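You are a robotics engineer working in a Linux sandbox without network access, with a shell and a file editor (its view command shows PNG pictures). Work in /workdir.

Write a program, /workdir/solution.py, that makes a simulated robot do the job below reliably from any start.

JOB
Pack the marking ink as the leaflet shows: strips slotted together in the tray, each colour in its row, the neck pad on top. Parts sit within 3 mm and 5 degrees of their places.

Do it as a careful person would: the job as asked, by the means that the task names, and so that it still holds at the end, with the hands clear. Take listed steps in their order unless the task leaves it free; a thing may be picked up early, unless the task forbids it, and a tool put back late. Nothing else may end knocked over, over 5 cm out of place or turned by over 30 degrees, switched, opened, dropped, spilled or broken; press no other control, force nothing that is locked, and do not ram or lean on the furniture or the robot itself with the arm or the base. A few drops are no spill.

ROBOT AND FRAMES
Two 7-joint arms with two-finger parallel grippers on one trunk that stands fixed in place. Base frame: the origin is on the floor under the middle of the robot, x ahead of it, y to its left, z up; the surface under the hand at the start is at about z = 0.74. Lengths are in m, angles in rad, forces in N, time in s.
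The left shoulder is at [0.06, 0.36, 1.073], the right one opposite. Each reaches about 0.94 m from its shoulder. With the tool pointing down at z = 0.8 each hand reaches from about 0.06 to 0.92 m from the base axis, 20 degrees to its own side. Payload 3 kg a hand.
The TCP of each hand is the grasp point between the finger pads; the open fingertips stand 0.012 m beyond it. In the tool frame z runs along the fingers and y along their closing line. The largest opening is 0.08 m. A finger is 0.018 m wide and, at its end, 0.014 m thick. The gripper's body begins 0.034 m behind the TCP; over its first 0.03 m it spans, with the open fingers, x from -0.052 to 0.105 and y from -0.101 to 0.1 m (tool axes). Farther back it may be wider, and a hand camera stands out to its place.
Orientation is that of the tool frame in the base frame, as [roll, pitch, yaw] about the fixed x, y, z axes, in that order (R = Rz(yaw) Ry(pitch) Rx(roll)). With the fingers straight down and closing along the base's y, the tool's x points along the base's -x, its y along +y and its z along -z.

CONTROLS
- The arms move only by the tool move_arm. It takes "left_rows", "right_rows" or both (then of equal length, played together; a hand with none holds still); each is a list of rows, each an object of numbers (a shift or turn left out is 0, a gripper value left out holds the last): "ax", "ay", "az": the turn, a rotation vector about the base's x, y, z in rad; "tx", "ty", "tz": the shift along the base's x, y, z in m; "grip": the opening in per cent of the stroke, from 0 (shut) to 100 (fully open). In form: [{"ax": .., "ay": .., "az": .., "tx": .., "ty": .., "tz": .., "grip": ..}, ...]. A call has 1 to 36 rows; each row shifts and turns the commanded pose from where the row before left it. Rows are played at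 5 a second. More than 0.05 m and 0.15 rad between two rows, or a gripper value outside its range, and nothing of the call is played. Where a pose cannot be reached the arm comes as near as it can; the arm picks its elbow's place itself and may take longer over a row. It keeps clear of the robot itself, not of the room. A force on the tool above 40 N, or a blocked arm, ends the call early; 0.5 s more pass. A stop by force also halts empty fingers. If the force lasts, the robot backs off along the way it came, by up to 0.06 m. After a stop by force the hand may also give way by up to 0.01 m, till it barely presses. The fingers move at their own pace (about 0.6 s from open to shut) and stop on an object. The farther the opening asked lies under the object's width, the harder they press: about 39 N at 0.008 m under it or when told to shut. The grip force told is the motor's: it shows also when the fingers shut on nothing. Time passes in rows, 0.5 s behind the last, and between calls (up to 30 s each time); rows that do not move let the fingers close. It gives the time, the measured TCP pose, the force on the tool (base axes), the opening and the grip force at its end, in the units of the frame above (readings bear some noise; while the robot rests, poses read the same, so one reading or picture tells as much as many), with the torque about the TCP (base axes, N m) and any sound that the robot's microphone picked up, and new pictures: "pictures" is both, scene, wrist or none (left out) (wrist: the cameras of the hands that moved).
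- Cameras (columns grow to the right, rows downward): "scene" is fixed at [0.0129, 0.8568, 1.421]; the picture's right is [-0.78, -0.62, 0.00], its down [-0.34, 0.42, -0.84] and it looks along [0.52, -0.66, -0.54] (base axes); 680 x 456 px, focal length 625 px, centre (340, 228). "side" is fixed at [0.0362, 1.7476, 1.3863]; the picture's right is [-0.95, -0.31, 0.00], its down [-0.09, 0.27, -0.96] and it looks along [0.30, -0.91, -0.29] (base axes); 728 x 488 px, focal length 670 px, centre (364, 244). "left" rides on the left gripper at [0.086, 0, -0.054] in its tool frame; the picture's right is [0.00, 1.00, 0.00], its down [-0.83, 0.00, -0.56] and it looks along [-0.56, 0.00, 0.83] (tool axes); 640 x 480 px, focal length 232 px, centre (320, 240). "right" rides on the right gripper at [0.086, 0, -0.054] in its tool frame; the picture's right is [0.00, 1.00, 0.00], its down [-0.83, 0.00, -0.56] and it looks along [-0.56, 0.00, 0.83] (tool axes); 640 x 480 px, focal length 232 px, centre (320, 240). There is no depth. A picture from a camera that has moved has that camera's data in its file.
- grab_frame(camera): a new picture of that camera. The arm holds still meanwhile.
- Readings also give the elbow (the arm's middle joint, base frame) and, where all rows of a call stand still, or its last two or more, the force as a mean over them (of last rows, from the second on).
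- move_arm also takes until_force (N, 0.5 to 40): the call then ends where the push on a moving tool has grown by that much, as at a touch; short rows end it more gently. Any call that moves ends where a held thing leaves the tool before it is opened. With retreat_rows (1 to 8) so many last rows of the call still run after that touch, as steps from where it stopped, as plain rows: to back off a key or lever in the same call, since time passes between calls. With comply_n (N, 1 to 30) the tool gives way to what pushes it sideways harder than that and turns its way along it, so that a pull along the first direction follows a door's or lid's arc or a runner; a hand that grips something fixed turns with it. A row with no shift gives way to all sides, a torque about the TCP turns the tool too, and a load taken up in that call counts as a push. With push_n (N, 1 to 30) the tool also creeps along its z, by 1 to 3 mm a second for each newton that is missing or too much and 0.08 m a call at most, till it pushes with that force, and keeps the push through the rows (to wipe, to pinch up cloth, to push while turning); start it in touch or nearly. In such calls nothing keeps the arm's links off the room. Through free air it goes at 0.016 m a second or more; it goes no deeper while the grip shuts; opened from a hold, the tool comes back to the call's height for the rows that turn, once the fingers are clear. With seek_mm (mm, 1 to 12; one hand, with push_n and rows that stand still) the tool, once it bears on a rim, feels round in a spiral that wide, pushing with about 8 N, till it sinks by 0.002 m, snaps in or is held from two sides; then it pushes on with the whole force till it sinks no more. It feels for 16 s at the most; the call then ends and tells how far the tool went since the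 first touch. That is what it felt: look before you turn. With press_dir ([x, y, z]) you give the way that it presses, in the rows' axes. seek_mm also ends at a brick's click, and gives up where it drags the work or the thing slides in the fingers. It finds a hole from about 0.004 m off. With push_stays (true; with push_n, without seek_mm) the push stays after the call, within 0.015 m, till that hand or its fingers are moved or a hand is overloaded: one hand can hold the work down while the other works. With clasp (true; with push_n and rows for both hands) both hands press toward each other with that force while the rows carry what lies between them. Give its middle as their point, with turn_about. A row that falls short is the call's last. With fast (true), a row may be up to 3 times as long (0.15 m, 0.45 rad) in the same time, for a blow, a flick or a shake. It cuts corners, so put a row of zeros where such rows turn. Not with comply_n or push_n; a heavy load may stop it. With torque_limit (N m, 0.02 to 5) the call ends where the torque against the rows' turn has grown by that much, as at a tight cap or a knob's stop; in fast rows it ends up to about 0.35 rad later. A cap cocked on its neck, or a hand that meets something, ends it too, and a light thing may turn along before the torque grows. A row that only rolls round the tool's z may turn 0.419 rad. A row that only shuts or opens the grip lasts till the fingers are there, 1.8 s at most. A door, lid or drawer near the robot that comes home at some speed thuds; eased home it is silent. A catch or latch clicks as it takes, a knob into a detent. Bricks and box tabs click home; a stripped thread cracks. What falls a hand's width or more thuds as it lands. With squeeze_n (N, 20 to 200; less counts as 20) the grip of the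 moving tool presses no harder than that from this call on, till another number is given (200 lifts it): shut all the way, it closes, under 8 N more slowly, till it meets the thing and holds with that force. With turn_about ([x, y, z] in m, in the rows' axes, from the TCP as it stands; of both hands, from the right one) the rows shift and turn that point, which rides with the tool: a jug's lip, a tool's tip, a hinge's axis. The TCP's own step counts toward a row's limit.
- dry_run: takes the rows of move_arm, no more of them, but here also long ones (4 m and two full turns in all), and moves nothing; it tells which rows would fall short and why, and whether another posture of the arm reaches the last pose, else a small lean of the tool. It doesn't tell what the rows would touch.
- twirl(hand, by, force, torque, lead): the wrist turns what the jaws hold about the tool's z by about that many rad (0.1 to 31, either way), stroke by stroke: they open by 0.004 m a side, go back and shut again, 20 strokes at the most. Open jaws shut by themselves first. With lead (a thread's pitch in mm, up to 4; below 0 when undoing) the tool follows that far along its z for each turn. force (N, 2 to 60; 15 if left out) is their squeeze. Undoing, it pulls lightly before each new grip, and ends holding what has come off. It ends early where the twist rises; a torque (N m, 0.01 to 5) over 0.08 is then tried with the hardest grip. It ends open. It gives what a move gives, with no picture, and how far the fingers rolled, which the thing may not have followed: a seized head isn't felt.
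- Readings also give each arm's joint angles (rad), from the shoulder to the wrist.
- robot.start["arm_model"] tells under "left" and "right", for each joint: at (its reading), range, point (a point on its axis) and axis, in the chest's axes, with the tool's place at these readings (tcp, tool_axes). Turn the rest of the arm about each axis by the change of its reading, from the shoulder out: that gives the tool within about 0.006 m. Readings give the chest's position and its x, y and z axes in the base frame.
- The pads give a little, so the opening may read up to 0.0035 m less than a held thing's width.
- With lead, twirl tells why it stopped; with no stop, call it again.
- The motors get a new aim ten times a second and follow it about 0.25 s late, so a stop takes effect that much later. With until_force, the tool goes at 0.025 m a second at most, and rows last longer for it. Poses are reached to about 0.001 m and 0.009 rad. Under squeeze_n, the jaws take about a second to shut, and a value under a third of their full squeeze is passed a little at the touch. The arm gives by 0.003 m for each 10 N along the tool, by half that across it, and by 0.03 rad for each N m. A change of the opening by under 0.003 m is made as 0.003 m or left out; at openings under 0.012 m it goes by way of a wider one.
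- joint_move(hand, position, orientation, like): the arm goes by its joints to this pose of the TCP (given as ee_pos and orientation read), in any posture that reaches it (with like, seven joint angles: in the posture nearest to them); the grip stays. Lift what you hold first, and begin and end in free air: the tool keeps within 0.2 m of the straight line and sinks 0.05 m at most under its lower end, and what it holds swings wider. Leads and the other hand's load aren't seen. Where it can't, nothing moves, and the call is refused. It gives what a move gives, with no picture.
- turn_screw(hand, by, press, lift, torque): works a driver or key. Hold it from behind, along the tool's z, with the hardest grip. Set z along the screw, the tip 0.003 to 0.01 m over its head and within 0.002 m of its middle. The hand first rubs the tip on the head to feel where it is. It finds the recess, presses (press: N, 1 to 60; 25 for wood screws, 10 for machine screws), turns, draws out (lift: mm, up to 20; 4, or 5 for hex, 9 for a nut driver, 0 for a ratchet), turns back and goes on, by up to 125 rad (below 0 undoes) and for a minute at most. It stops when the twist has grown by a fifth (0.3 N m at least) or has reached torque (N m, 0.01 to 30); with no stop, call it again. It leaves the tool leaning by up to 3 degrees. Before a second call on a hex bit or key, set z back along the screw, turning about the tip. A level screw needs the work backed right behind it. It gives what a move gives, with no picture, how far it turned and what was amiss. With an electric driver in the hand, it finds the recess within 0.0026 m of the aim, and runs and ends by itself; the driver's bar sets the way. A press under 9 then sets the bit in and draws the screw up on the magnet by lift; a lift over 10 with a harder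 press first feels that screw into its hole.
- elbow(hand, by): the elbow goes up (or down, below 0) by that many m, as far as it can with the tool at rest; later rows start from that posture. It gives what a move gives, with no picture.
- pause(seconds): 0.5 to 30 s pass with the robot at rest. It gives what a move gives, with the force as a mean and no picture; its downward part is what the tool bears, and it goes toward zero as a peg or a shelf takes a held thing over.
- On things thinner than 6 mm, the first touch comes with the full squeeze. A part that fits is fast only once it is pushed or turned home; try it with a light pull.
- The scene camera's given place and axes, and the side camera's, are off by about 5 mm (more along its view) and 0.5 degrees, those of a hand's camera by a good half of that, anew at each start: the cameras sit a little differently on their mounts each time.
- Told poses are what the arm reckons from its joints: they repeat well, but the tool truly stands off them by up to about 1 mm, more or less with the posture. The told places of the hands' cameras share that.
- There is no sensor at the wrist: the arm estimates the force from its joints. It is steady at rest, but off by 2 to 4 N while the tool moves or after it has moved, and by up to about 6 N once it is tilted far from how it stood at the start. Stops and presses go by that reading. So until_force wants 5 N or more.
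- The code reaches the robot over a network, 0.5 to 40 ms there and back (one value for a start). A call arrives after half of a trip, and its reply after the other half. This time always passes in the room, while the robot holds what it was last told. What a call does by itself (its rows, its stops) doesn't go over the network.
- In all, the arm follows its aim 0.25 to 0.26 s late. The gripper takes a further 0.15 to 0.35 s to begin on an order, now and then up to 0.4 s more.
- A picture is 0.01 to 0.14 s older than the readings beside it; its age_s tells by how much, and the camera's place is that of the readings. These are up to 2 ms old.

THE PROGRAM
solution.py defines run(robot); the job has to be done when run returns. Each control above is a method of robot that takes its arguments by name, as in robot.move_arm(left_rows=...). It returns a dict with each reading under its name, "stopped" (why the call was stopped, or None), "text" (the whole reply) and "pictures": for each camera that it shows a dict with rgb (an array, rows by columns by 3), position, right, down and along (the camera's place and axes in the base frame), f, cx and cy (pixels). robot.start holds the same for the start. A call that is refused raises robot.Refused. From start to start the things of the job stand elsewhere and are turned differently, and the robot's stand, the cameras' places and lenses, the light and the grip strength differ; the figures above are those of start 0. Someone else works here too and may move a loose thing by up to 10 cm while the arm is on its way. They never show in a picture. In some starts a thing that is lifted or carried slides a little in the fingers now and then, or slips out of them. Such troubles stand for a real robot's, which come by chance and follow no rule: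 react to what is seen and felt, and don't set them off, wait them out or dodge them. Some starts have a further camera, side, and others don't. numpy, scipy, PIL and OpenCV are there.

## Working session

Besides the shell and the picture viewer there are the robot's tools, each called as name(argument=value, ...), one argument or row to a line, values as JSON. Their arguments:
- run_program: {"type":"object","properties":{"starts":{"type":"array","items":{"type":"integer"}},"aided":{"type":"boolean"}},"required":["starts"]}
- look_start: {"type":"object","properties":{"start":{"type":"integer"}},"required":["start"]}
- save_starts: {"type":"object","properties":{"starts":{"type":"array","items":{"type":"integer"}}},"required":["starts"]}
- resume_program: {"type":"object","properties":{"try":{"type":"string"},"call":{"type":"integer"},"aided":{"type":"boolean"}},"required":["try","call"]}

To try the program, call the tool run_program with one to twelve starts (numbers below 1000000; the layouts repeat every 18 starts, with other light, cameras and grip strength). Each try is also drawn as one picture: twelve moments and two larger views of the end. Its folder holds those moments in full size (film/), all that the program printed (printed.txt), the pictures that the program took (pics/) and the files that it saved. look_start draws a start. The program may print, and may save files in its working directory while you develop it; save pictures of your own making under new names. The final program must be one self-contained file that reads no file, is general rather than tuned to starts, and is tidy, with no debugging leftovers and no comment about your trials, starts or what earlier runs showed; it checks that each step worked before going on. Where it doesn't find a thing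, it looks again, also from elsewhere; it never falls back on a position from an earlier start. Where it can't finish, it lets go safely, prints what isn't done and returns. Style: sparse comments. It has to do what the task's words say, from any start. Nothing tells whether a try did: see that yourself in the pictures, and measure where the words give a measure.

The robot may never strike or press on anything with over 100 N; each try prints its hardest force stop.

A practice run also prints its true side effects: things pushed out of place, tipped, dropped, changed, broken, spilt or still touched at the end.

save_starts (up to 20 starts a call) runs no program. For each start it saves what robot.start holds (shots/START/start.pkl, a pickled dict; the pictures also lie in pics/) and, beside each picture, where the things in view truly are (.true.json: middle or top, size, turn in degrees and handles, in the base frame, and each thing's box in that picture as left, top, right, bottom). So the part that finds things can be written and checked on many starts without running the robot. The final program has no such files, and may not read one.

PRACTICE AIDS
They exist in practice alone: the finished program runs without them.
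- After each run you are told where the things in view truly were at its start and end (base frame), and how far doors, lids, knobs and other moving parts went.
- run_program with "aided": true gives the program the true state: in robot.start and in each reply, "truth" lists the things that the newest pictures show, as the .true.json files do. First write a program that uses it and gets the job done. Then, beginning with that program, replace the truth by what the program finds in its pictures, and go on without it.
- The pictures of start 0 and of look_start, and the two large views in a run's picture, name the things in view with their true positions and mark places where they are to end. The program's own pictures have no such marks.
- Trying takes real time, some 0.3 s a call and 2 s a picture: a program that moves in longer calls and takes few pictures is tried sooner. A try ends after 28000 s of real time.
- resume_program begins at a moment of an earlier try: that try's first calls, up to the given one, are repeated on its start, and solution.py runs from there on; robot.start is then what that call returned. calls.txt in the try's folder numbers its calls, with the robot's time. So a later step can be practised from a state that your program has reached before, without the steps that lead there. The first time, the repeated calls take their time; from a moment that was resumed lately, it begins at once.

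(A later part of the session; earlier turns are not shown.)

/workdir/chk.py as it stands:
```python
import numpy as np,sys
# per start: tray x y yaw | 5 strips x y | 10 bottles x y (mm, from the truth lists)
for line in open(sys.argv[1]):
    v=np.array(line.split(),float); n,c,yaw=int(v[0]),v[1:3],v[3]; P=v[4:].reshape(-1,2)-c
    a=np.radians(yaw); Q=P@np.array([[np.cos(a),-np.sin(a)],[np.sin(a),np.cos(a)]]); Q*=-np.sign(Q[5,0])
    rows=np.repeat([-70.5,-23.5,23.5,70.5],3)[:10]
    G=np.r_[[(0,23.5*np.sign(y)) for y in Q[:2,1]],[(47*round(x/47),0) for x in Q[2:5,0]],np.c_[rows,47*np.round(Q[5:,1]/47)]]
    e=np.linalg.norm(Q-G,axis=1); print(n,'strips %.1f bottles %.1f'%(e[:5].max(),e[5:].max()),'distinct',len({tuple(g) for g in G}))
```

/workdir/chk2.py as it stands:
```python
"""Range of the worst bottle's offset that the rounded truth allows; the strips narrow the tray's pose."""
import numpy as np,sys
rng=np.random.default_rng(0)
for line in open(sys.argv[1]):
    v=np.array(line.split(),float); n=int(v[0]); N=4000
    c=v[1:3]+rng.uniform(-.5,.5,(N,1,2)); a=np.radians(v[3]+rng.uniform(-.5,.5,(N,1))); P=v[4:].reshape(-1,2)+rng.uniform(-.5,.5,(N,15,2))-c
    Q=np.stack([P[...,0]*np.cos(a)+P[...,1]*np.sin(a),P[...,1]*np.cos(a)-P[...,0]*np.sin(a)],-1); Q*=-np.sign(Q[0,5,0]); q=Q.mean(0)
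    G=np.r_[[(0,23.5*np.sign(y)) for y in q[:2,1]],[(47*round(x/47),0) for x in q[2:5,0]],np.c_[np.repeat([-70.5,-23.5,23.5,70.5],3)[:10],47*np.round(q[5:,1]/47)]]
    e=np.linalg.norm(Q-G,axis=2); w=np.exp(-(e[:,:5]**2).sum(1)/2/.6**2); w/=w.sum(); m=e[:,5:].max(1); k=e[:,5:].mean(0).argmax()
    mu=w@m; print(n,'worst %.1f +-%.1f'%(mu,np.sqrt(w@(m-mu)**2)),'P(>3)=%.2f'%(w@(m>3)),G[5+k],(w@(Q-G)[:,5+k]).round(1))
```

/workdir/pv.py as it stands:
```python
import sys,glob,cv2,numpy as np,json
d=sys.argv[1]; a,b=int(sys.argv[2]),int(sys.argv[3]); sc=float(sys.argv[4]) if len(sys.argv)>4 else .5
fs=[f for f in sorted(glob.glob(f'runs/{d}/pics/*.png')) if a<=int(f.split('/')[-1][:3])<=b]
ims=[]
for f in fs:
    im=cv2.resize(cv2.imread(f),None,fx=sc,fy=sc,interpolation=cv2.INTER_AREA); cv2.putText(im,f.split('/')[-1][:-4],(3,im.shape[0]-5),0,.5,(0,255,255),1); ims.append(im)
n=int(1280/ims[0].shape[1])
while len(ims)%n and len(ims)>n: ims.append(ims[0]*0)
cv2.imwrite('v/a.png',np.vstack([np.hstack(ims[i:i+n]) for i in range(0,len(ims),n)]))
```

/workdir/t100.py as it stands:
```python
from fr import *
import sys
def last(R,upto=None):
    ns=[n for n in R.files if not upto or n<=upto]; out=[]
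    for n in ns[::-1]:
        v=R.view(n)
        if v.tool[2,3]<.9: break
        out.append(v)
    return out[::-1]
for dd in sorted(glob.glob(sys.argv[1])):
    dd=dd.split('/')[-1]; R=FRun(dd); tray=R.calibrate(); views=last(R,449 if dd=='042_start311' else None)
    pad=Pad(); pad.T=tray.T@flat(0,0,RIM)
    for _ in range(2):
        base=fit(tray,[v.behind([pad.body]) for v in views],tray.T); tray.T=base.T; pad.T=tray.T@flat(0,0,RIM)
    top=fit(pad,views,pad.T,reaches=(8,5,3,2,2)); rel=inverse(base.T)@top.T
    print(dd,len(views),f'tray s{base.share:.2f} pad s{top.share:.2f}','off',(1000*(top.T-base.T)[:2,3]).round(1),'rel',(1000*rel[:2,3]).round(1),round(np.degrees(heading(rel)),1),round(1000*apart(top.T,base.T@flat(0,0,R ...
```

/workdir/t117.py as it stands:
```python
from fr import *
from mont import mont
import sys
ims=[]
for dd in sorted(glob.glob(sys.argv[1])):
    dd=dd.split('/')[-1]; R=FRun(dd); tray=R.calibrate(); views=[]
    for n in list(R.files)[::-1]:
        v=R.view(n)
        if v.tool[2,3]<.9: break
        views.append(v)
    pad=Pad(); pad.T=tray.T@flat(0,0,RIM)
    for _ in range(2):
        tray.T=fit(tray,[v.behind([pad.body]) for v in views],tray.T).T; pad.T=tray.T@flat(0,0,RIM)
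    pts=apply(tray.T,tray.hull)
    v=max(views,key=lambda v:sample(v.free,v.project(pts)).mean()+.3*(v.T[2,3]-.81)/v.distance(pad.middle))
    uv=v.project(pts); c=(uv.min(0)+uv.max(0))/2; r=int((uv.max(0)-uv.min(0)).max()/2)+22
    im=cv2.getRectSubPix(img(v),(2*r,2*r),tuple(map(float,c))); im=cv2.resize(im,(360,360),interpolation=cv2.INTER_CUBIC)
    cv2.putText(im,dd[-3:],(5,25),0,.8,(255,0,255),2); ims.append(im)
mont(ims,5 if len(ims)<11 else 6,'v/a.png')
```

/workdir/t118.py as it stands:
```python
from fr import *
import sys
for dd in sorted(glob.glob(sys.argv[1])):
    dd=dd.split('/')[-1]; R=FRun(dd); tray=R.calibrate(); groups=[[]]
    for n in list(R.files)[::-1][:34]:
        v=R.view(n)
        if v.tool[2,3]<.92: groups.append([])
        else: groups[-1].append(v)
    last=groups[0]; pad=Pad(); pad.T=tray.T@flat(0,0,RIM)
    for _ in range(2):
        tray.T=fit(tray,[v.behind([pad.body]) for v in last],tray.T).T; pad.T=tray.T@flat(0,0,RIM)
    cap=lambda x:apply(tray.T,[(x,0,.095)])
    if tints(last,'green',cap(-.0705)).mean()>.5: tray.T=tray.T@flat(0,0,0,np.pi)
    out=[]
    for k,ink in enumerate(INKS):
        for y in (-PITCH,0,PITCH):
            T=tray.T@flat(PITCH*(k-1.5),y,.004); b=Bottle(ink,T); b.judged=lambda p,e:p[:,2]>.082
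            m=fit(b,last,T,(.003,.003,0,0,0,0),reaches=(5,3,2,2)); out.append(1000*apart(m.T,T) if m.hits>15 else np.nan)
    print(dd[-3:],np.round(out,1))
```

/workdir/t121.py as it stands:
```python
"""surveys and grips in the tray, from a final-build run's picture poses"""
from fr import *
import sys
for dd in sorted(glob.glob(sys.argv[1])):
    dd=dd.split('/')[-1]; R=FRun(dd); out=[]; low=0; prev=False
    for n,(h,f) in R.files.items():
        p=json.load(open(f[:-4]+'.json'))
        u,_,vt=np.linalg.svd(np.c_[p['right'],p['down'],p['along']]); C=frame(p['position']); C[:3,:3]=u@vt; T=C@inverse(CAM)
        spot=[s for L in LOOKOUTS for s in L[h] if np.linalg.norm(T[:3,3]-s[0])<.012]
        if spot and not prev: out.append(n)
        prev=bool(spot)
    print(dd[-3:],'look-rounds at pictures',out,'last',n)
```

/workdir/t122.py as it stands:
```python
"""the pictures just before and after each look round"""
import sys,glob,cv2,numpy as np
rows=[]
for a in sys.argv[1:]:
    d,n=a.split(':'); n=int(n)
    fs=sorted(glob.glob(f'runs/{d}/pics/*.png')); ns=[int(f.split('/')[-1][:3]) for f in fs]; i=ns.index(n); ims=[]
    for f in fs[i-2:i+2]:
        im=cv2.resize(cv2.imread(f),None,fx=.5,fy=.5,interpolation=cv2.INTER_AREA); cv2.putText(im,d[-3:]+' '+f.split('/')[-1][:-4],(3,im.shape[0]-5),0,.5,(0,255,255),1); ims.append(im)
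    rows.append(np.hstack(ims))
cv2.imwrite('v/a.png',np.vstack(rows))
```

run_program(
  starts=[510,511,512,513,514,515,516,517,518,519],
)

```text
start 510: the program ran to its end; ended at 496 s after 282 calls; force stops 0; side effects: none; picture: runs/054_start510/film.png
truly, at the start (base frame, m): bottle tray middle [0.582, 0.04, 0.775], turned -91.0 degrees; long strip middle [0.504, 0.272, 0.785], turned -89.0 degrees; long strip middle [0.544, 0.273, 0.785], turned -89.0 degrees; short strip middle [0.384, 0.269, 0.785], turned -89.0 degrees; short strip middle [0.424, 0.27, 0.785], turned -89.0 degrees; short strip middle [0.464, 0.271, 0.785], turned -89.0 degrees; black marking ink bottle middle [0.64, -0.181, 0.788], turned 89.0 degrees; black marking ink bottle middle [0.483, -0.38, 0.788], turned -173.0 degrees; black marking ink bottle middle [0.389, -0.125, 0.788], turned 103.0 degrees; blue marking ink bottle middle [0.499, -0.153, 0.788], turned -124.0 degrees; blue marking ink bottle middle [0.7, -0.249, 0.788], turned 74.0 degrees; blue marking ink bottle middle [0.435, -0.304, 0.788], turned -86.0 degrees; red marking ink bottle middle [0.573, -0.241, 0.788], turned -36.0 degrees; red marking ink bottle middle [0.737, 0.084, 0.788], turned 30.0 degrees; red marking ink bottle middle [0.687, -0.443, 0.788], turned -172.0 degrees; green marking ink bottle middle [0.37, -0.269, 0.788], turned 157.0 degrees
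truly, at the end (base frame, m): bottle tray middle [0.584, 0.04, 0.775], turned -91.0 degrees; long strip middle [0.56, 0.04, 0.777], turned -91.0 degrees; long strip middle [0.607, 0.039, 0.777], turned -91.0 degrees; short strip middle [0.583, -0.007, 0.777], turned 179.0 degrees; short strip middle [0.585, 0.087, 0.777], turned -1.0 degrees; short strip middle [0.584, 0.04, 0.777], turned -1.0 degrees; black marking ink bottle middle [0.586, 0.111, 0.792], turned 118.0 degrees; black marking ink bottle middle [0.633, 0.109, 0.792], turned -137.0 degrees; black marking ink bottle middle [0.539, 0.111, 0.792], turned 109.0 degrees; blue marking ink bottle middle [0.631, 0.063, 0.792], turned -103.0 degrees; blue marking ink bottle middle [0.585, 0.063, 0.792], turned 111.0 degrees; blue marking ink bottle middle [0.539, 0.065, 0.792], turned -50.0 degrees; red marking ink bottle middle [0.584, 0.017, 0.792], turned -6.0 degrees; red marking ink bottle middle [0.63, 0.015, 0.792], turned 7.0 degrees; red marking ink bottle middle [0.537, 0.017, 0.792], turned -121.0 degrees; green marking ink bottle middle [0.582, -0.032, 0.792], turned 178.0 degrees

start 511: the program ran to its end; ended at 496 s after 278 calls; force stops 0; side effects: none; picture: runs/054_start511/film.png
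truly, at the start (base frame, m): bottle tray middle [0.586, 0.184, 0.775], turned 43.0 degrees; long strip middle [0.563, 0.423, 0.785], turned -83.0 degrees; long strip middle [0.603, 0.427, 0.785], turned -83.0 degrees; short strip middle [0.444, 0.409, 0.785], turned -83.0 degrees; short strip middle [0.484, 0.413, 0.785], turned -83.0 degrees; short strip middle [0.523, 0.418, 0.785], turned -83.0 degrees; black marking ink bottle middle [0.752, -0.054, 0.788], turned -125.0 degrees; black marking ink bottle middle [0.806, -0.169, 0.788], turned 95.0 degrees; black marking ink bottle middle [0.719, -0.148, 0.788], turned -157.0 degrees; blue marking ink bottle middle [0.641, 0.011, 0.788], turned 89.0 degrees; blue marking ink bottle middle [0.459, -0.027, 0.788], turned 109.0 degrees; blue marking ink bottle middle [0.337, -0.133, 0.788], turned -144.0 degrees; red marking ink bottle middle [0.626, -0.289, 0.788], turned -174.0 degrees; red marking ink bottle middle [0.56, -0.101, 0.788], turned -87.0 degrees; red marking ink bottle middle [0.46, -0.141, 0.788], turned 165.0 degrees; green marking ink bottle middle [0.581, 0.001, 0.788], turned 94.0 degrees
truly, at the end (base frame, m): bottle tray middle [0.587, 0.184, 0.775], turned 43.0 degrees; long strip middle [0.604, 0.167, 0.777], turned 43.0 degrees; long strip middle [0.572, 0.201, 0.777], turned 43.0 degrees; short strip middle [0.622, 0.216, 0.777], turned -47.0 degrees; short strip middle [0.588, 0.184, 0.777], turned -47.0 degrees; short strip middle [0.554, 0.152, 0.777], turned -47.0 degrees; black marking ink bottle middle [0.608, 0.265, 0.792], turned -134.0 degrees; black marking ink bottle middle [0.641, 0.233, 0.792], turned 145.0 degrees; black marking ink bottle middle [0.672, 0.198,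 0.792], turned 43.0 degrees; blue marking ink bottle middle [0.637, 0.165, 0.792], turned 117.0 degrees; blue marking ink bottle middle [0.605, 0.2, 0.792], turned 152.0 degrees; blue marking ink bottle middle [0.573, 0.234, 0.792], turned -86.0 degrees; red marking ink bottle middle [0.603, 0.133, 0.792], turned 177.0 degrees; red marking ink bottle middle [0.571, 0.168, 0.792], turned -45.0 degrees; red marking ink bottle middle [0.539, 0.201, 0.792], turned -145.0 degrees; green marking ink bottle middle [0.568, 0.101, 0.792], turned 99.0 degrees

start 512: the program ran to its end; ended at 464 s after 277 calls; force stops 0; side effects: none; picture: runs/054_start512/film.png
truly, at the start (base frame, m): bottle tray middle [0.559, 0.04, 0.775], turned -84.0 degrees; long strip middle [0.45, 0.26, 0.785], turned -85.0 degrees; long strip middle [0.49, 0.264, 0.785], turned -85.0 degrees; short strip middle [0.33, 0.249, 0.785], turned -85.0 degrees; short strip middle [0.37, 0.253, 0.785], turned -85.0 degrees; short strip middle [0.41, 0.256, 0.785], turned -85.0 degrees; black marking ink bottle middle [0.69, -0.083, 0.788], turned 157.0 degrees; black marking ink bottle middle [0.386, -0.1, 0.788], turned 170.0 degrees; black marking ink bottle middle [0.819, -0.193, 0.788], turned -3.0 degrees; blue marking ink bottle middle [0.574, -0.402, 0.788], turned -81.0 degrees; blue marking ink bottle middle [0.539, -0.179, 0.788], turned -70.0 degrees; blue marking ink bottle middle [0.42, -0.253, 0.788], turned 165.0 degrees; red marking ink bottle middle [0.537, -0.102, 0.788], turned -180.0 degrees; red marking ink bottle middle [0.624, -0.11, 0.788], turned 8.0 degrees; red marking ink bottle middle [0.464, -0.148, 0.788], turned 164.0 degrees; green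 marking ink bottle middle [0.741, -0.176, 0.788], turned 120.0 degrees
truly, at the end (base frame, m): bottle tray middle [0.562, 0.04, 0.775], turned -84.0 degrees; long strip middle [0.538, 0.037, 0.777], turned -84.0 degrees; long strip middle [0.585, 0.042, 0.777], turned -84.0 degrees; short strip middle [0.561, 0.04, 0.777], turned -174.0 degrees; short strip middle [0.567, -0.007, 0.777], turned -174.0 degrees; short strip middle [0.556, 0.086, 0.777], turned 6.0 degrees; black marking ink bottle middle [0.508, 0.105, 0.792], turned 178.0 degrees; black marking ink bottle middle [0.554, 0.11, 0.792], turned 177.0 degrees; black marking ink bottle middle [0.601, 0.115, 0.792], turned 26.0 degrees; blue marking ink bottle middle [0.606, 0.069, 0.792], turned -23.0 degrees; blue marking ink bottle middle [0.559, 0.064, 0.792], turned -41.0 degrees; blue marking ink bottle middle [0.512, 0.059, 0.792], turned -159.0 degrees; red marking ink bottle middle [0.611, 0.02, 0.792], turned 179.0 degrees; red marking ink bottle middle [0.518, 0.011, 0.792], turned 36.0 degrees; red marking ink bottle middle [0.564, 0.016, 0.792], turned -174.0 degrees; green marking ink bottle middle [0.523, -0.035, 0.792], turned 157.0 degrees

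start 513: the program ran to its end; ended at 516 s after 293 calls; force stops 0; side effects: none; picture: runs/054_start513/film.png
truly, at the start (base frame, m): bottle tray middle [0.541, 0.07, 0.775], turned -9.0 degrees; long strip middle [0.528, 0.344, 0.785], turned -67.0 degrees; long strip middle [0.565, 0.36, 0.785], turned -67.0 degrees; short strip middle [0.418, 0.297, 0.785], turned -67.0 degrees; short strip middle [0.454, 0.313, 0.785], turned -67.0 degrees; short strip middle [0.491, 0.328, 0.785], turned -67.0 degrees; black marking ink bottle middle [0.48, -0.226, 0.788], turned -102.0 degrees; black marking ink bottle middle [0.588, -0.36, 0.788], turned 133.0 degrees; black marking ink bottle middle [0.564, -0.103, 0.788], turned 105.0 degrees; blue marking ink bottle middle [0.685, -0.26, 0.788], turned -171.0 degrees; blue marking ink bottle middle [0.263, -0.085, 0.788], turned 174.0 degrees; blue marking ink bottle middle [0.298, -0.22, 0.788], turned -37.0 degrees; red marking ink bottle middle [0.397, -0.244, 0.788], turned -108.0 degrees; red marking ink bottle middle [0.665, -0.123, 0.788], turned 106.0 degrees; red marking ink bottle middle [0.487, -0.377, 0.788], turned -146.0 degrees; green marking ink bottle middle [0.426, -0.135, 0.788], turned 167.0 degrees
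truly, at the end (base frame, m): bottle tray middle [0.542, 0.069, 0.775], turned -9.0 degrees; long strip middle [0.546, 0.093, 0.777], turned -8.0 degrees; long strip middle [0.539, 0.046, 0.777], turned -9.0 degrees; short strip middle [0.496, 0.077, 0.777], turned -99.0 degrees; short strip middle [0.542, 0.069, 0.777], turned -99.0 degrees; short strip middle [0.588, 0.063, 0.777], turned -99.0 degrees; black marking ink bottle middle [0.466, 0.032, 0.792], turned -88.0 degrees; black marking ink bottle middle [0.473, 0.079, 0.792], turned 180.0 degrees; black marking ink bottle middle [0.48, 0.127, 0.792], turned 119.0 degrees; blue marking ink bottle middle [0.513, 0.026, 0.792], turned -142.0 degrees; blue marking ink bottle middle [0.52, 0.072, 0.792], turned 158.0 degrees; blue marking ink bottle middle [0.527, 0.119, 0.792], turned -23.0 degrees; red marking ink bottle middle [0.566, 0.066, 0.792], turned -78.0 degrees; red marking ink bottle middle [0.559, 0.02, 0.792], turned 120.0 degrees; red marking ink bottle middle [0.572, 0.113, 0.792], turned -109.0 degrees; green marking ink bottle middle [0.612, 0.059, 0.792], turned 173.0 degrees

start 514: the program ran to its end; ended at 620 s after 321 calls; force stops 0; side effects: none; picture: runs/054_start514/film.png
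truly, at the start (base frame, m): bottle tray middle [0.78, 0.053, 0.775], turned 118.0 degrees; long strip middle [0.713, 0.327, 0.785], turned -116.0 degrees; long strip middle [0.749, 0.31, 0.785], turned -116.0 degrees; short strip middle [0.605, 0.379, 0.785], turned -116.0 degrees; short strip middle [0.641, 0.362, 0.785], turned -116.0 degrees; short strip middle [0.677, 0.345, 0.785], turned -116.0 degrees; black marking ink bottle middle [0.873, -0.283, 0.788], turned 135.0 degrees; black marking ink bottle middle [0.823, -0.414, 0.788], turned -171.0 degrees; black marking ink bottle middle [0.756, -0.144, 0.788], turned -7.0 degrees; blue marking ink bottle middle [0.803, -0.341, 0.788], turned -81.0 degrees; blue marking ink bottle middle [0.52, -0.194, 0.788], turned 118.0 degrees; blue marking ink bottle middle [0.504, -0.286, 0.788], turned 87.0 degrees; red marking ink bottle middle [0.689, -0.415, 0.788], turned -11.0 degrees; red marking ink bottle middle [0.485, -0.054, 0.788], turned 134.0 degrees; red marking ink bottle middle [0.739, -0.247, 0.788], turned 148.0 degrees; green marking ink bottle middle [0.845, -0.12, 0.788], turned 151.0 degrees
truly, at the end (base frame, m): bottle tray middle [0.784, 0.052, 0.775], turned 117.0 degrees; long strip middle [0.763, 0.041, 0.777], turned 117.0 degrees; long strip middle [0.805, 0.062, 0.777], turned 117.0 degrees; short strip middle [0.763, 0.094, 0.777], turned -153.0 degrees; short strip middle [0.785, 0.052, 0.777], turned -154.0 degrees; short strip middle [0.806, 0.01, 0.777], turned 27.0 degrees; black marking ink bottle middle [0.794, 0.136, 0.792], turned -146.0 degrees; black marking ink bottle middle [0.752, 0.115, 0.792], turned -137.0 degrees; black marking ink bottle middle [0.709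, 0.093, 0.792], turned 21.0 degrees; blue marking ink bottle middle [0.815, 0.094, 0.792], turned 36.0 degrees; blue marking ink bottle middle [0.731, 0.051, 0.792], turned 146.0 degrees; blue marking ink bottle middle [0.773, 0.072, 0.792], turned 121.0 degrees; red marking ink bottle middle [0.796, 0.031, 0.792], turned 159.0 degrees; red marking ink bottle middle [0.754, 0.009, 0.792], turned 147.0 degrees; red marking ink bottle middle [0.837, 0.052, 0.792], turned 44.0 degrees; green marking ink bottle middle [0.858, 0.01, 0.792], turned -144.0 degrees

start 515: the program ran to its end; ended at 726 s after 378 calls; force stops 0; side effects: none; picture: runs/054_start515/film.png
truly, at the start (base frame, m): bottle tray middle [0.634, 0.131, 0.775], turned -2.0 degrees; long strip middle [0.53, 0.443, 0.785], turned -89.0 degrees; long strip middle [0.57, 0.444, 0.785], turned -89.0 degrees; short strip middle [0.41, 0.441, 0.785], turned -89.0 degrees; short strip middle [0.45, 0.442, 0.785], turned -89.0 degrees; short strip middle [0.49, 0.443, 0.785], turned -89.0 degrees; black marking ink bottle middle [0.659, -0.027, 0.788], turned 146.0 degrees; black marking ink bottle middle [0.778, -0.21, 0.788], turned -112.0 degrees; black marking ink bottle middle [0.751, -0.06, 0.788], turned 68.0 degrees; blue marking ink bottle middle [0.443, -0.309, 0.788], turned -139.0 degrees; blue marking ink bottle middle [0.366, -0.171, 0.788], turned 86.0 degrees; blue marking ink bottle middle [0.507, -0.206, 0.788], turned 5.0 degrees; red marking ink bottle middle [0.638, -0.239, 0.788], turned -67.0 degrees; red marking ink bottle middle [0.446, -0.154, 0.788], turned -90.0 degrees; red marking ink bottle middle [0.683, -0.163, 0.788], turned 96.0 degrees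; green marking ink bottle middle [0.374, -0.287, 0.788], turned 11.0 degrees
truly, at the end (base frame, m): bottle tray middle [0.635, 0.13, 0.775], turned -2.0 degrees; long strip middle [0.634, 0.106, 0.777], turned -2.0 degrees; long strip middle [0.636, 0.153, 0.777], turned -2.0 degrees; short strip middle [0.682, 0.128, 0.777], turned -92.0 degrees; short strip middle [0.635, 0.129, 0.777], turned -92.0 degrees; short strip middle [0.588, 0.131, 0.777], turned -92.0 degrees; black marking ink bottle middle [0.565, 0.132, 0.792], turned 151.0 degrees; black marking ink bottle middle [0.563, 0.085, 0.792], turned -84.0 degrees; black marking ink bottle middle [0.567, 0.18, 0.792], turned 97.0 degrees; blue marking ink bottle middle [0.613, 0.131, 0.792], turned -104.0 degrees; blue marking ink bottle middle [0.61, 0.084, 0.792], turned 100.0 degrees; blue marking ink bottle middle [0.614, 0.177, 0.792], turned 11.0 degrees; red marking ink bottle middle [0.659, 0.129, 0.792], turned -38.0 degrees; red marking ink bottle middle [0.661, 0.175, 0.792], turned -55.0 degrees; red marking ink bottle middle [0.657, 0.083, 0.792], turned 109.0 degrees; green marking ink bottle middle [0.703, 0.08, 0.792], turned 53.0 degrees

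start 516: the program ran to its end; ended at 592 s after 322 calls; force stops 0; side effects: none; picture: runs/054_start516/film.png
truly, at the start (base frame, m): bottle tray middle [0.645, 0.154, 0.775], turned -124.0 degrees; long strip middle [0.629, 0.393, 0.785], turned -125.0 degrees; long strip middle [0.662, 0.37, 0.785], turned -125.0 degrees; short strip middle [0.531, 0.462, 0.785], turned -125.0 degrees; short strip middle [0.564, 0.439, 0.785], turned -125.0 degrees; short strip middle [0.597, 0.416, 0.785], turned -125.0 degrees; black marking ink bottle middle [0.807, 0.001, 0.788], turned 62.0 degrees; black marking ink bottle middle [0.592, -0.185, 0.788], turned -71.0 degrees; black marking ink bottle middle [0.52, -0.29, 0.788], turned 57.0 degrees; blue marking ink bottle middle [0.765, -0.122, 0.788], turned -18.0 degrees; blue marking ink bottle middle [0.516, -0.074, 0.788], turned -124.0 degrees; blue marking ink bottle middle [0.41, -0.254, 0.788], turned -44.0 degrees; red marking ink bottle middle [0.686, -0.016, 0.788], turned -130.0 degrees; red marking ink bottle middle [0.433, -0.092, 0.788], turned -170.0 degrees; red marking ink bottle middle [0.36, -0.092, 0.788], turned -154.0 degrees; green marking ink bottle middle [0.366, 0.004, 0.788], turned 132.0 degrees
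truly, at the end (base frame, m): bottle tray middle [0.646, 0.155, 0.775], turned -124.0 degrees; long strip middle [0.627, 0.167, 0.777], turned -124.0 degrees; long strip middle [0.666, 0.142, 0.777], turned 56.0 degrees; short strip middle [0.62, 0.115, 0.777], turned 146.0 degrees; short strip middle [0.647, 0.154, 0.777], turned 146.0 degrees; short strip middle [0.673, 0.194, 0.777], turned 147.0 degrees; black marking ink bottle middle [0.686, 0.213, 0.792], turned -107.0 degrees; black marking ink bottle middle [0.647, 0.239, 0.792], turned -38.0 degrees; black marking ink bottle middle [0.724, 0.188, 0.792], turned 98.0 degrees; blue marking ink bottle middle [0.697, 0.147, 0.792], turned 60.0 degrees; blue marking ink bottle middle [0.66, 0.174, 0.792], turned -67.0 degrees; blue marking ink bottle middle [0.622, 0.201, 0.792], turned 27.0 degrees; red marking ink bottle middle [0.594, 0.162, 0.792], turned -119.0 degrees; red marking ink bottle middle [0.633, 0.135, 0.792], turned 163.0 degrees; red marking ink bottle middle [0.673, 0.109, 0.792], turned -84.0 degrees; green marking ink bottle middle [0.569, 0.122, 0.792], turned -165.0 degrees

start 517: the program ran to its end; ended at 489 s after 275 calls; force stops 0; side effects: none; picture: runs/054_start517/film.png
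truly, at the start (base frame, m): bottle tray middle [0.673, 0.014, 0.775], turned -96.0 degrees; long strip middle [0.706, 0.28, 0.785], turned -83.0 degrees; long strip middle [0.746, 0.285, 0.785], turned -83.0 degrees; short strip middle [0.587, 0.267, 0.785], turned -83.0 degrees; short strip middle [0.627, 0.271, 0.785], turned -83.0 degrees; short strip middle [0.666, 0.276, 0.785], turned -83.0 degrees; black marking ink bottle middle [0.637, -0.251, 0.788], turned -164.0 degrees; black marking ink bottle middle [0.808, -0.309, 0.788], turned -82.0 degrees; black marking ink bottle middle [0.54, -0.32, 0.788], turned -140.0 degrees; blue marking ink bottle middle [0.703, -0.336, 0.788], turned 57.0 degrees; blue marking ink bottle middle [0.544, -0.431, 0.788], turned 100.0 degrees; blue marking ink bottle middle [0.375, -0.335, 0.788], turned 121.0 degrees; red marking ink bottle middle [0.468, -0.319, 0.788], turned 15.0 degrees; red marking ink bottle middle [0.803, -0.048, 0.788], turned -41.0 degrees; red marking ink bottle middle [0.518, -0.158, 0.788], turned 23.0 degrees; green marking ink bottle middle [0.433, -0.221, 0.788], turned -43.0 degrees
truly, at the end (base frame, m): bottle tray middle [0.675, 0.013, 0.775], turned -96.0 degrees; long strip middle [0.652, 0.016, 0.777], turned -96.0 degrees; long strip middle [0.699, 0.011, 0.777], turned -96.0 degrees; short strip middle [0.68, 0.06, 0.777], turned -5.0 degrees; short strip middle [0.675, 0.014, 0.777], turned -6.0 degrees; short strip middle [0.671, -0.033, 0.777], turned -6.0 degrees; black marking ink bottle middle [0.683, 0.083, 0.792], turned -140.0 degrees; black marking ink bottle middle [0.73, 0.078, 0.792], turned -58.0 degrees; black marking ink bottle middle [0.636, 0.089, 0.792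], turned -108.0 degrees; blue marking ink bottle middle [0.678, 0.036, 0.792], turned 96.0 degrees; blue marking ink bottle middle [0.632, 0.042, 0.792], turned 146.0 degrees; blue marking ink bottle middle [0.726, 0.033, 0.792], turned -5.0 degrees; red marking ink bottle middle [0.674, -0.01, 0.792], turned 47.0 degrees; red marking ink bottle middle [0.72, -0.014, 0.792], turned -85.0 degrees; red marking ink bottle middle [0.626, -0.005, 0.792], turned 40.0 degrees; green marking ink bottle middle [0.716, -0.061, 0.792], turned -27.0 degrees

start 518: the program ran to its end; ended at 477 s after 277 calls; force stops 0; side effects: none; picture: runs/054_start518/film.png
truly, at the start (base frame, m): bottle tray middle [0.647, 0.095, 0.775], turned 83.0 degrees; long strip middle [0.663, 0.367, 0.785], turned -87.0 degrees; long strip middle [0.703, 0.369, 0.785], turned -87.0 degrees; short strip middle [0.543, 0.359, 0.785], turned -87.0 degrees; short strip middle [0.583, 0.362, 0.785], turned -87.0 degrees; short strip middle [0.623, 0.364, 0.785], turned -87.0 degrees; black marking ink bottle middle [0.555, -0.176, 0.788], turned -156.0 degrees; black marking ink bottle middle [0.45, -0.229, 0.788], turned -115.0 degrees; black marking ink bottle middle [0.778, -0.259, 0.788], turned 143.0 degrees; blue marking ink bottle middle [0.643, -0.171, 0.788], turned 143.0 degrees; blue marking ink bottle middle [0.349, -0.174, 0.788], turned 137.0 degrees; blue marking ink bottle middle [0.459, -0.148, 0.788], turned -112.0 degrees; red marking ink bottle middle [0.688, -0.259, 0.788], turned 69.0 degrees; red marking ink bottle middle [0.793, -0.064, 0.788], turned 26.0 degrees; red marking ink bottle middle [0.52, -0.313, 0.788], turned 58.0 degrees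; green marking ink bottle middle [0.633, -0.049, 0.788], turned -168.0 degrees
truly, at the end (base frame, m): bottle tray middle [0.649, 0.095, 0.775], turned 83.0 degrees; long strip middle [0.625, 0.097, 0.777], turned -97.0 degrees; long strip middle [0.672, 0.091, 0.777], turned -97.0 degrees; short strip middle [0.655, 0.141, 0.777], turned -7.0 degrees; short strip middle [0.649, 0.094, 0.777], turned -7.0 degrees; short strip middle [0.642, 0.047, 0.777], turned 172.0 degrees; black marking ink bottle middle [0.704, 0.158, 0.792], turned -126.0 degrees; black marking ink bottle middle [0.658, 0.164, 0.792], turned -71.0 degrees; black marking ink bottle middle [0.611, 0.17, 0.792], turned 173.0 degrees; blue marking ink bottle middle [0.651, 0.118, 0.792], turned 166.0 degrees; blue marking ink bottle middle [0.698, 0.111, 0.792], turned 144.0 degrees; blue marking ink bottle middle [0.605, 0.124, 0.792], turned -97.0 degrees; red marking ink bottle middle [0.645, 0.07, 0.792], turned 99.0 degrees; red marking ink bottle middle [0.693, 0.065, 0.792], turned 41.0 degrees; red marking ink bottle middle [0.599, 0.076, 0.792], turned 88.0 degrees; green marking ink bottle middle [0.639, 0.024, 0.792], turned -161.0 degrees

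start 519: the program ran to its end; ended at 492 s after 278 calls; force stops 0; side effects: none; picture: runs/054_start519/film.png
truly, at the start (base frame, m): bottle tray middle [0.677, 0.136, 0.775], turned -178.0 degrees; long strip middle [0.656, 0.351, 0.785], turned -90.0 degrees; long strip middle [0.696, 0.351, 0.785], turned -90.0 degrees; short strip middle [0.536, 0.352, 0.785], turned -90.0 degrees; short strip middle [0.576, 0.351, 0.785], turned -90.0 degrees; short strip middle [0.616, 0.351, 0.785], turned -90.0 degrees; black marking ink bottle middle [0.824, -0.131, 0.788], turned 9.0 degrees; black marking ink bottle middle [0.66, -0.163, 0.788], turned -24.0 degrees; black marking ink bottle middle [0.719, -0.235, 0.788], turned -169.0 degrees; blue marking ink bottle middle [0.636, -0.071, 0.788], turned 86.0 degrees; blue marking ink bottle middle [0.821, -0.207, 0.788], turned -5.0 degrees; blue marking ink bottle middle [0.597, -0.382, 0.788], turned -20.0 degrees; red marking ink bottle middle [0.685, -0.36, 0.788], turned -62.0 degrees; red marking ink bottle middle [0.622, 0.0, 0.788], turned -103.0 degrees; red marking ink bottle middle [0.531, -0.247, 0.788], turned -144.0 degrees; green marking ink bottle middle [0.446, -0.107, 0.788], turned -14.0 degrees
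truly, at the end (base frame, m): bottle tray middle [0.678, 0.134, 0.775], turned -178.0 degrees; long strip middle [0.677, 0.157, 0.777], turned 2.0 degrees; long strip middle [0.679, 0.11, 0.777], turned 2.0 degrees; short strip middle [0.631, 0.132, 0.777], turned -88.0 degrees; short strip middle [0.678, 0.134, 0.777], turned -88.0 degrees; short strip middle [0.725, 0.135, 0.777], turned -88.0 degrees; black marking ink bottle middle [0.749, 0.138, 0.792], turned 63.0 degrees; black marking ink bottle middle [0.747, 0.183, 0.792], turned 1.0 degrees; black marking ink bottle middle [0.75, 0.09, 0.792], turned 20.0 degrees; blue marking ink bottle middle [0.702, 0.134, 0.792], turned 102.0 degrees; blue marking ink bottle middle [0.701, 0.182, 0.792], turned 42.0 degrees; blue marking ink bottle middle [0.704, 0.089, 0.792], turned 27.0 degrees; red marking ink bottle middle [0.657, 0.087, 0.792], turned -23.0 degrees; red marking ink bottle middle [0.654, 0.18, 0.792], turned -87.0 degrees; red marking ink bottle middle [0.655, 0.133, 0.792], turned -136.0 degrees; green marking ink bottle middle [0.609, 0.132, 0.792], turned 18.0 degrees
```

```bash
cd /workdir && cat > d054.txt <<'E'
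510 584 40 -91 560 40 607 39 583 -7 585 87 584 40 586 111 633 109 539 111 631 63 585 63 539 65 584 17 630 15 537 17 582 -32
511 587 184 43 604 167 572 201 622 216 588 184 554 152 608 265 641 233 672 198 637 165 605 200 573 234 603 133 571 168 539 201 568 101
512 562 40 -84 538 37 585 42 561 40 567 -7 556 86 508 105 554 110 601 115 606 69 559 64 512 59 611 20 518 11 564 16 523 -35
513 542 69 -9 546 93 539 46 496 77 542 69 588 63 466 32 473 79 480 127 513 26 520 72 527 119 566 66 559 20 572 113 612 59
514 784 52 117 763 41 805 62 763 94 785 52 806 10 794 136 752 115 709 93 815 94 731 51 773 72 796 31 754 9 837 52 858 10
515 635 130 -2 634 106 636 153 682 128 635 129 588 131 565 132 563 85 567 180 613 131 610 84 614 177 659 129 661 175 657 83 703 80
516 646 155 -124 627 167 666 142 620 115 647 154 673 194 686 213 647 239 724 188 697 147 660 174 622 201 594 162 633 135 673 109 569 122
517 675 13 -96 652 16 699 11 680 60 675 14 671 -33 683 83 730 78 636 89 678 36 632 42 726 33 674 -10 720 -14 626 -5 716 -61
518 649 95 83 625 97 672 91 655 141 649 94 642 47 704 158 658 164 611 170 651 118 698 111 605 124 645 70 693 65 599 76 639 24
519 678 134 -178 677 157 679 110 631 132 678 134 725 135 749 138 747 183 750 90 702 134 701 182 704 89 657 87 654 180 655 133 609 132
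E
python chk.py d054.txt; python chk2.py d054.txt; cat runs/054_*/printed.txt | head; (python t118.py 'runs/054_*' > o1.txt &  python t100.py 'runs/054_*' > o2.txt; wait); cat o1.txt o2.txt; python t121.py 'runs/054_*'; python t117.py 'runs/054_*'
```

```text
510 strips 0.8 bottles 1.7 distinct 15
511 strips 1.4 bottles 2.6 distinct 15
512 strips 1.3 bottles 1.6 distinct 15
513 strips 1.4 bottles 1.9 distinct 15
514 strips 1.0 bottles 1.4 distinct 15
515 strips 1.0 bottles 1.5 distinct 15
516 strips 1.4 bottles 1.8 distinct 15
517 strips 1.2 bottles 2.4 distinct 15
518 strips 1.9 bottles 2.0 distinct 15
519 strips 0.6 bottles 1.6 distinct 15
510 worst 2.0 +-0.3 P(>3)=0.00 [-23.5 -47. ] [-0.8  1.7]
511 worst 2.4 +-0.3 P(>3)=0.02 [-70.5   0. ] [-2.2  0.8]
512 worst 1.6 +-0.3 P(>3)=0.00 [23.5 47. ] [ 1.4 -0.1]
513 worst 2.1 +-0.4 P(>3)=0.02 [-70.5 -47. ] [ 1.1 -1.6]
514 worst 1.7 +-0.3 P(>3)=0.00 [ 23.5 -47. ] [1.  0.6]
515 worst 1.8 +-0.3 P(>3)=0.00 [-23.5   0. ] [1.5 0.5]
516 worst 2.0 +-0.2 P(>3)=0.00 [-23.5 -47. ] [-1.4  1. ]
517 worst 2.1 +-0.3 P(>3)=0.00 [-23.5  47. ] [-1.3  1.5]
518 worst 1.7 +-0.3 P(>3)=0.00 [23.5 -0. ] [ 1.3 -0.7]
519 worst 2.1 +-0.3 P(>3)=0.00 [-70.5  -0. ] [-0.6 -1.8]
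510 [0.8 0.8 0.5 1.4 0.7 0.9 0.8 1.1 0.7 0.5 0.6 0.5]
511 [1.4 1.8 1.1 1.  0.4 0.3 1.5 0.2 1.  0.8 0.7 0.9]
512 [1.3 0.4 1.  0.7 0.6 0.8 0.5 0.5 1.6 0.7 0.3 0.8]
513 [1.5 0.7 0.7 0.5 0.9 0.7 1.1 0.6 0.9 0.4 0.1 1.5]
514 [0.6 0.4 1.  1.  1.2 1.2 1.1 1.6 0.7 1.5 1.  0.6]
515 [0.5 0.8 0.7 0.6 0.9 0.4 1.5 0.6 0.9 0.8 1.4 0.8]
516 [0.6 0.6 1.2 0.9 0.3 2.  0.5 0.7 0.4 0.4 0.8 0.2]
517 [1.  0.9 0.8 1.2 0.8 1.7 1.  0.5 0.6 1.4 0.7 0.7]
518 [0.5 0.4 0.6 0.3 1.  0.3 1.  1.5 0.1 0.6 1.1 0.5]
519 [0.9 1.8 1.4 0.3 1.1 1.1 0.5 0.6 1.  0.5 0.5 0.8]
054_start510 11 tray s0.97 pad s0.70 off [-0.3 -0. ] rel [-0.   0.3] -0.2 0.3
054_start511 10 tray s0.97 pad s0.71 off [ 0.6 -0.6] rel [ 0.  -0.9] -0.2 0.9
054_start512 10 tray s0.97 pad s0.73 off [0.6 0.4] rel [ 0.3 -0.6] -0.1 0.7
054_start513 10 tray s0.97 pad s0.63 off [0.6 0.5] rel [-0.5 -0.6] -0.3 0.8
054_start514 8 tray s0.79 pad s0.63 off [ 1.1 -1. ] rel [-1.4 -0.5] 0.2 1.5
054_start515 10 tray s0.99 pad s0.62 off [0.3 0.4] rel [0.3 0.4] -0.4 0.5
054_start516 10 tray s0.99 pad s0.63 off [ 0.1 -0.6] rel [-0.4 -0.5] 0.1 0.6
054_start517 9 tray s1.00 pad s0.61 off [ 0.  -1.5] rel [-1.5 -0.2] 0.0 1.5
054_start518 9 tray s1.00 pad s0.79 off [-0.1  0.7] rel [0.7 0.1] -0.1 0.7
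054_start519 9 tray s0.92 pad s0.68 off [-0.3 -0.3] rel [-0.3 -0.3] 0.1 0.4
510 look-rounds at pictures [2] last 323
511 look-rounds at pictures [2] last 318
512 look-rounds at pictures [2] last 317
513 look-rounds at pictures [2, 147] last 335
514 look-rounds at pictures [2] last 366
515 look-rounds at pictures [2, 218, 275, 326] last 428
516 look-rounds at pictures [2, 316] last 365
517 look-rounds at pictures [2] last 317
518 look-rounds at pictures [2] last 317
519 look-rounds at pictures [2] last 320
```

View /workdir/v/a.png

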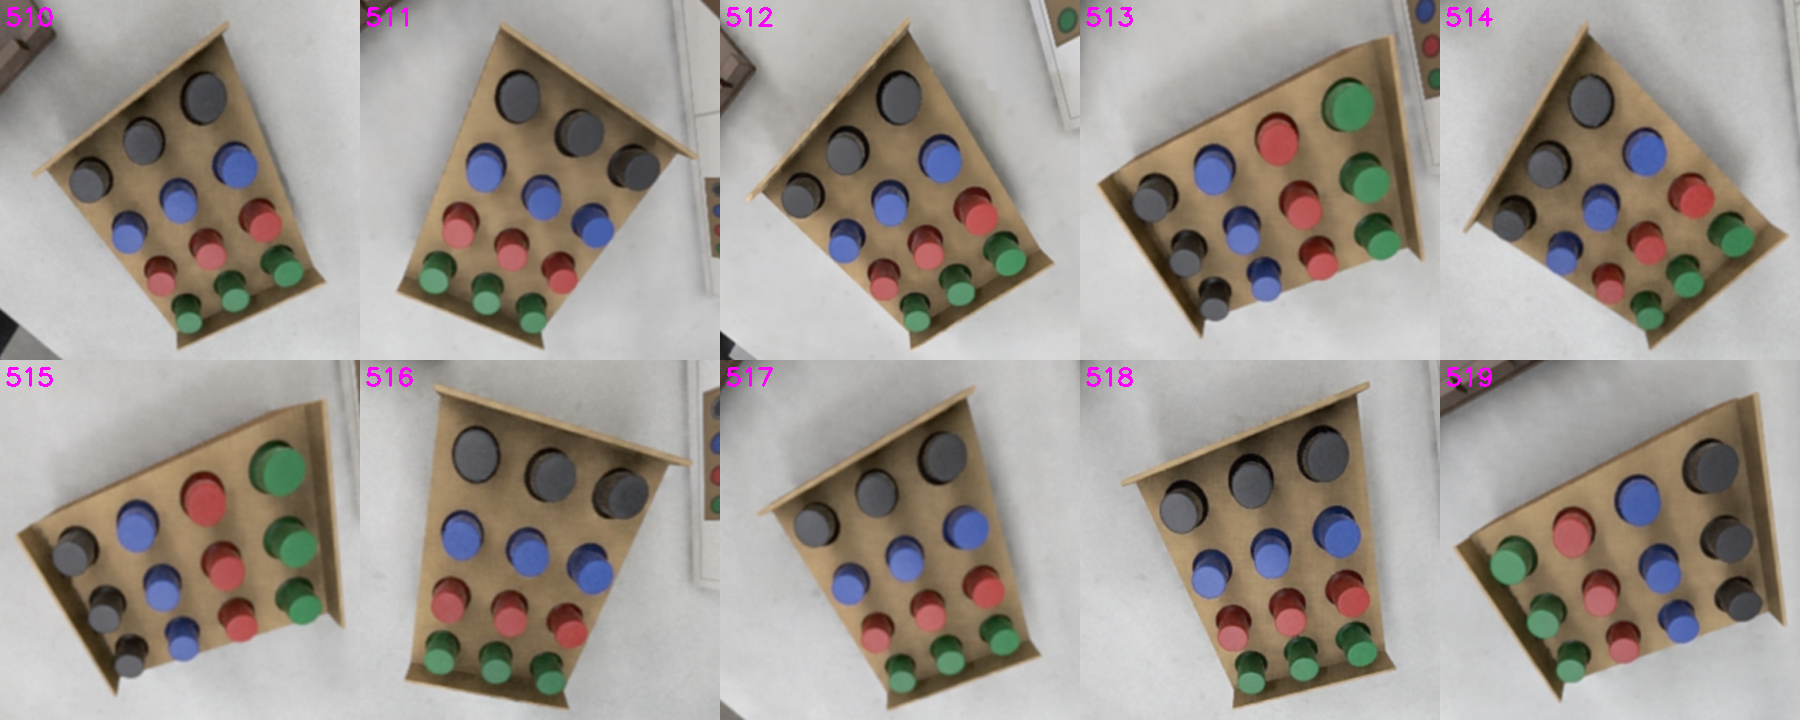

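```bash
cd /workdir && python t122.py 054_start513:147 054_start515:218 054_start515:275 054_start515:326 054_start516:316; cp v/a.png v/b.png; python pv.py 054_start514 280 366 .25; python - <<'E'
import cv2
im=cv2.imread('/workdir/runs/054_start519/film.png'); print(im.shape); h=im.shape[0]; cv2.imwrite('/workdir/v/c.png',im[int(h*.55):])
E
```

```text
(1000, 1280, 3)
```

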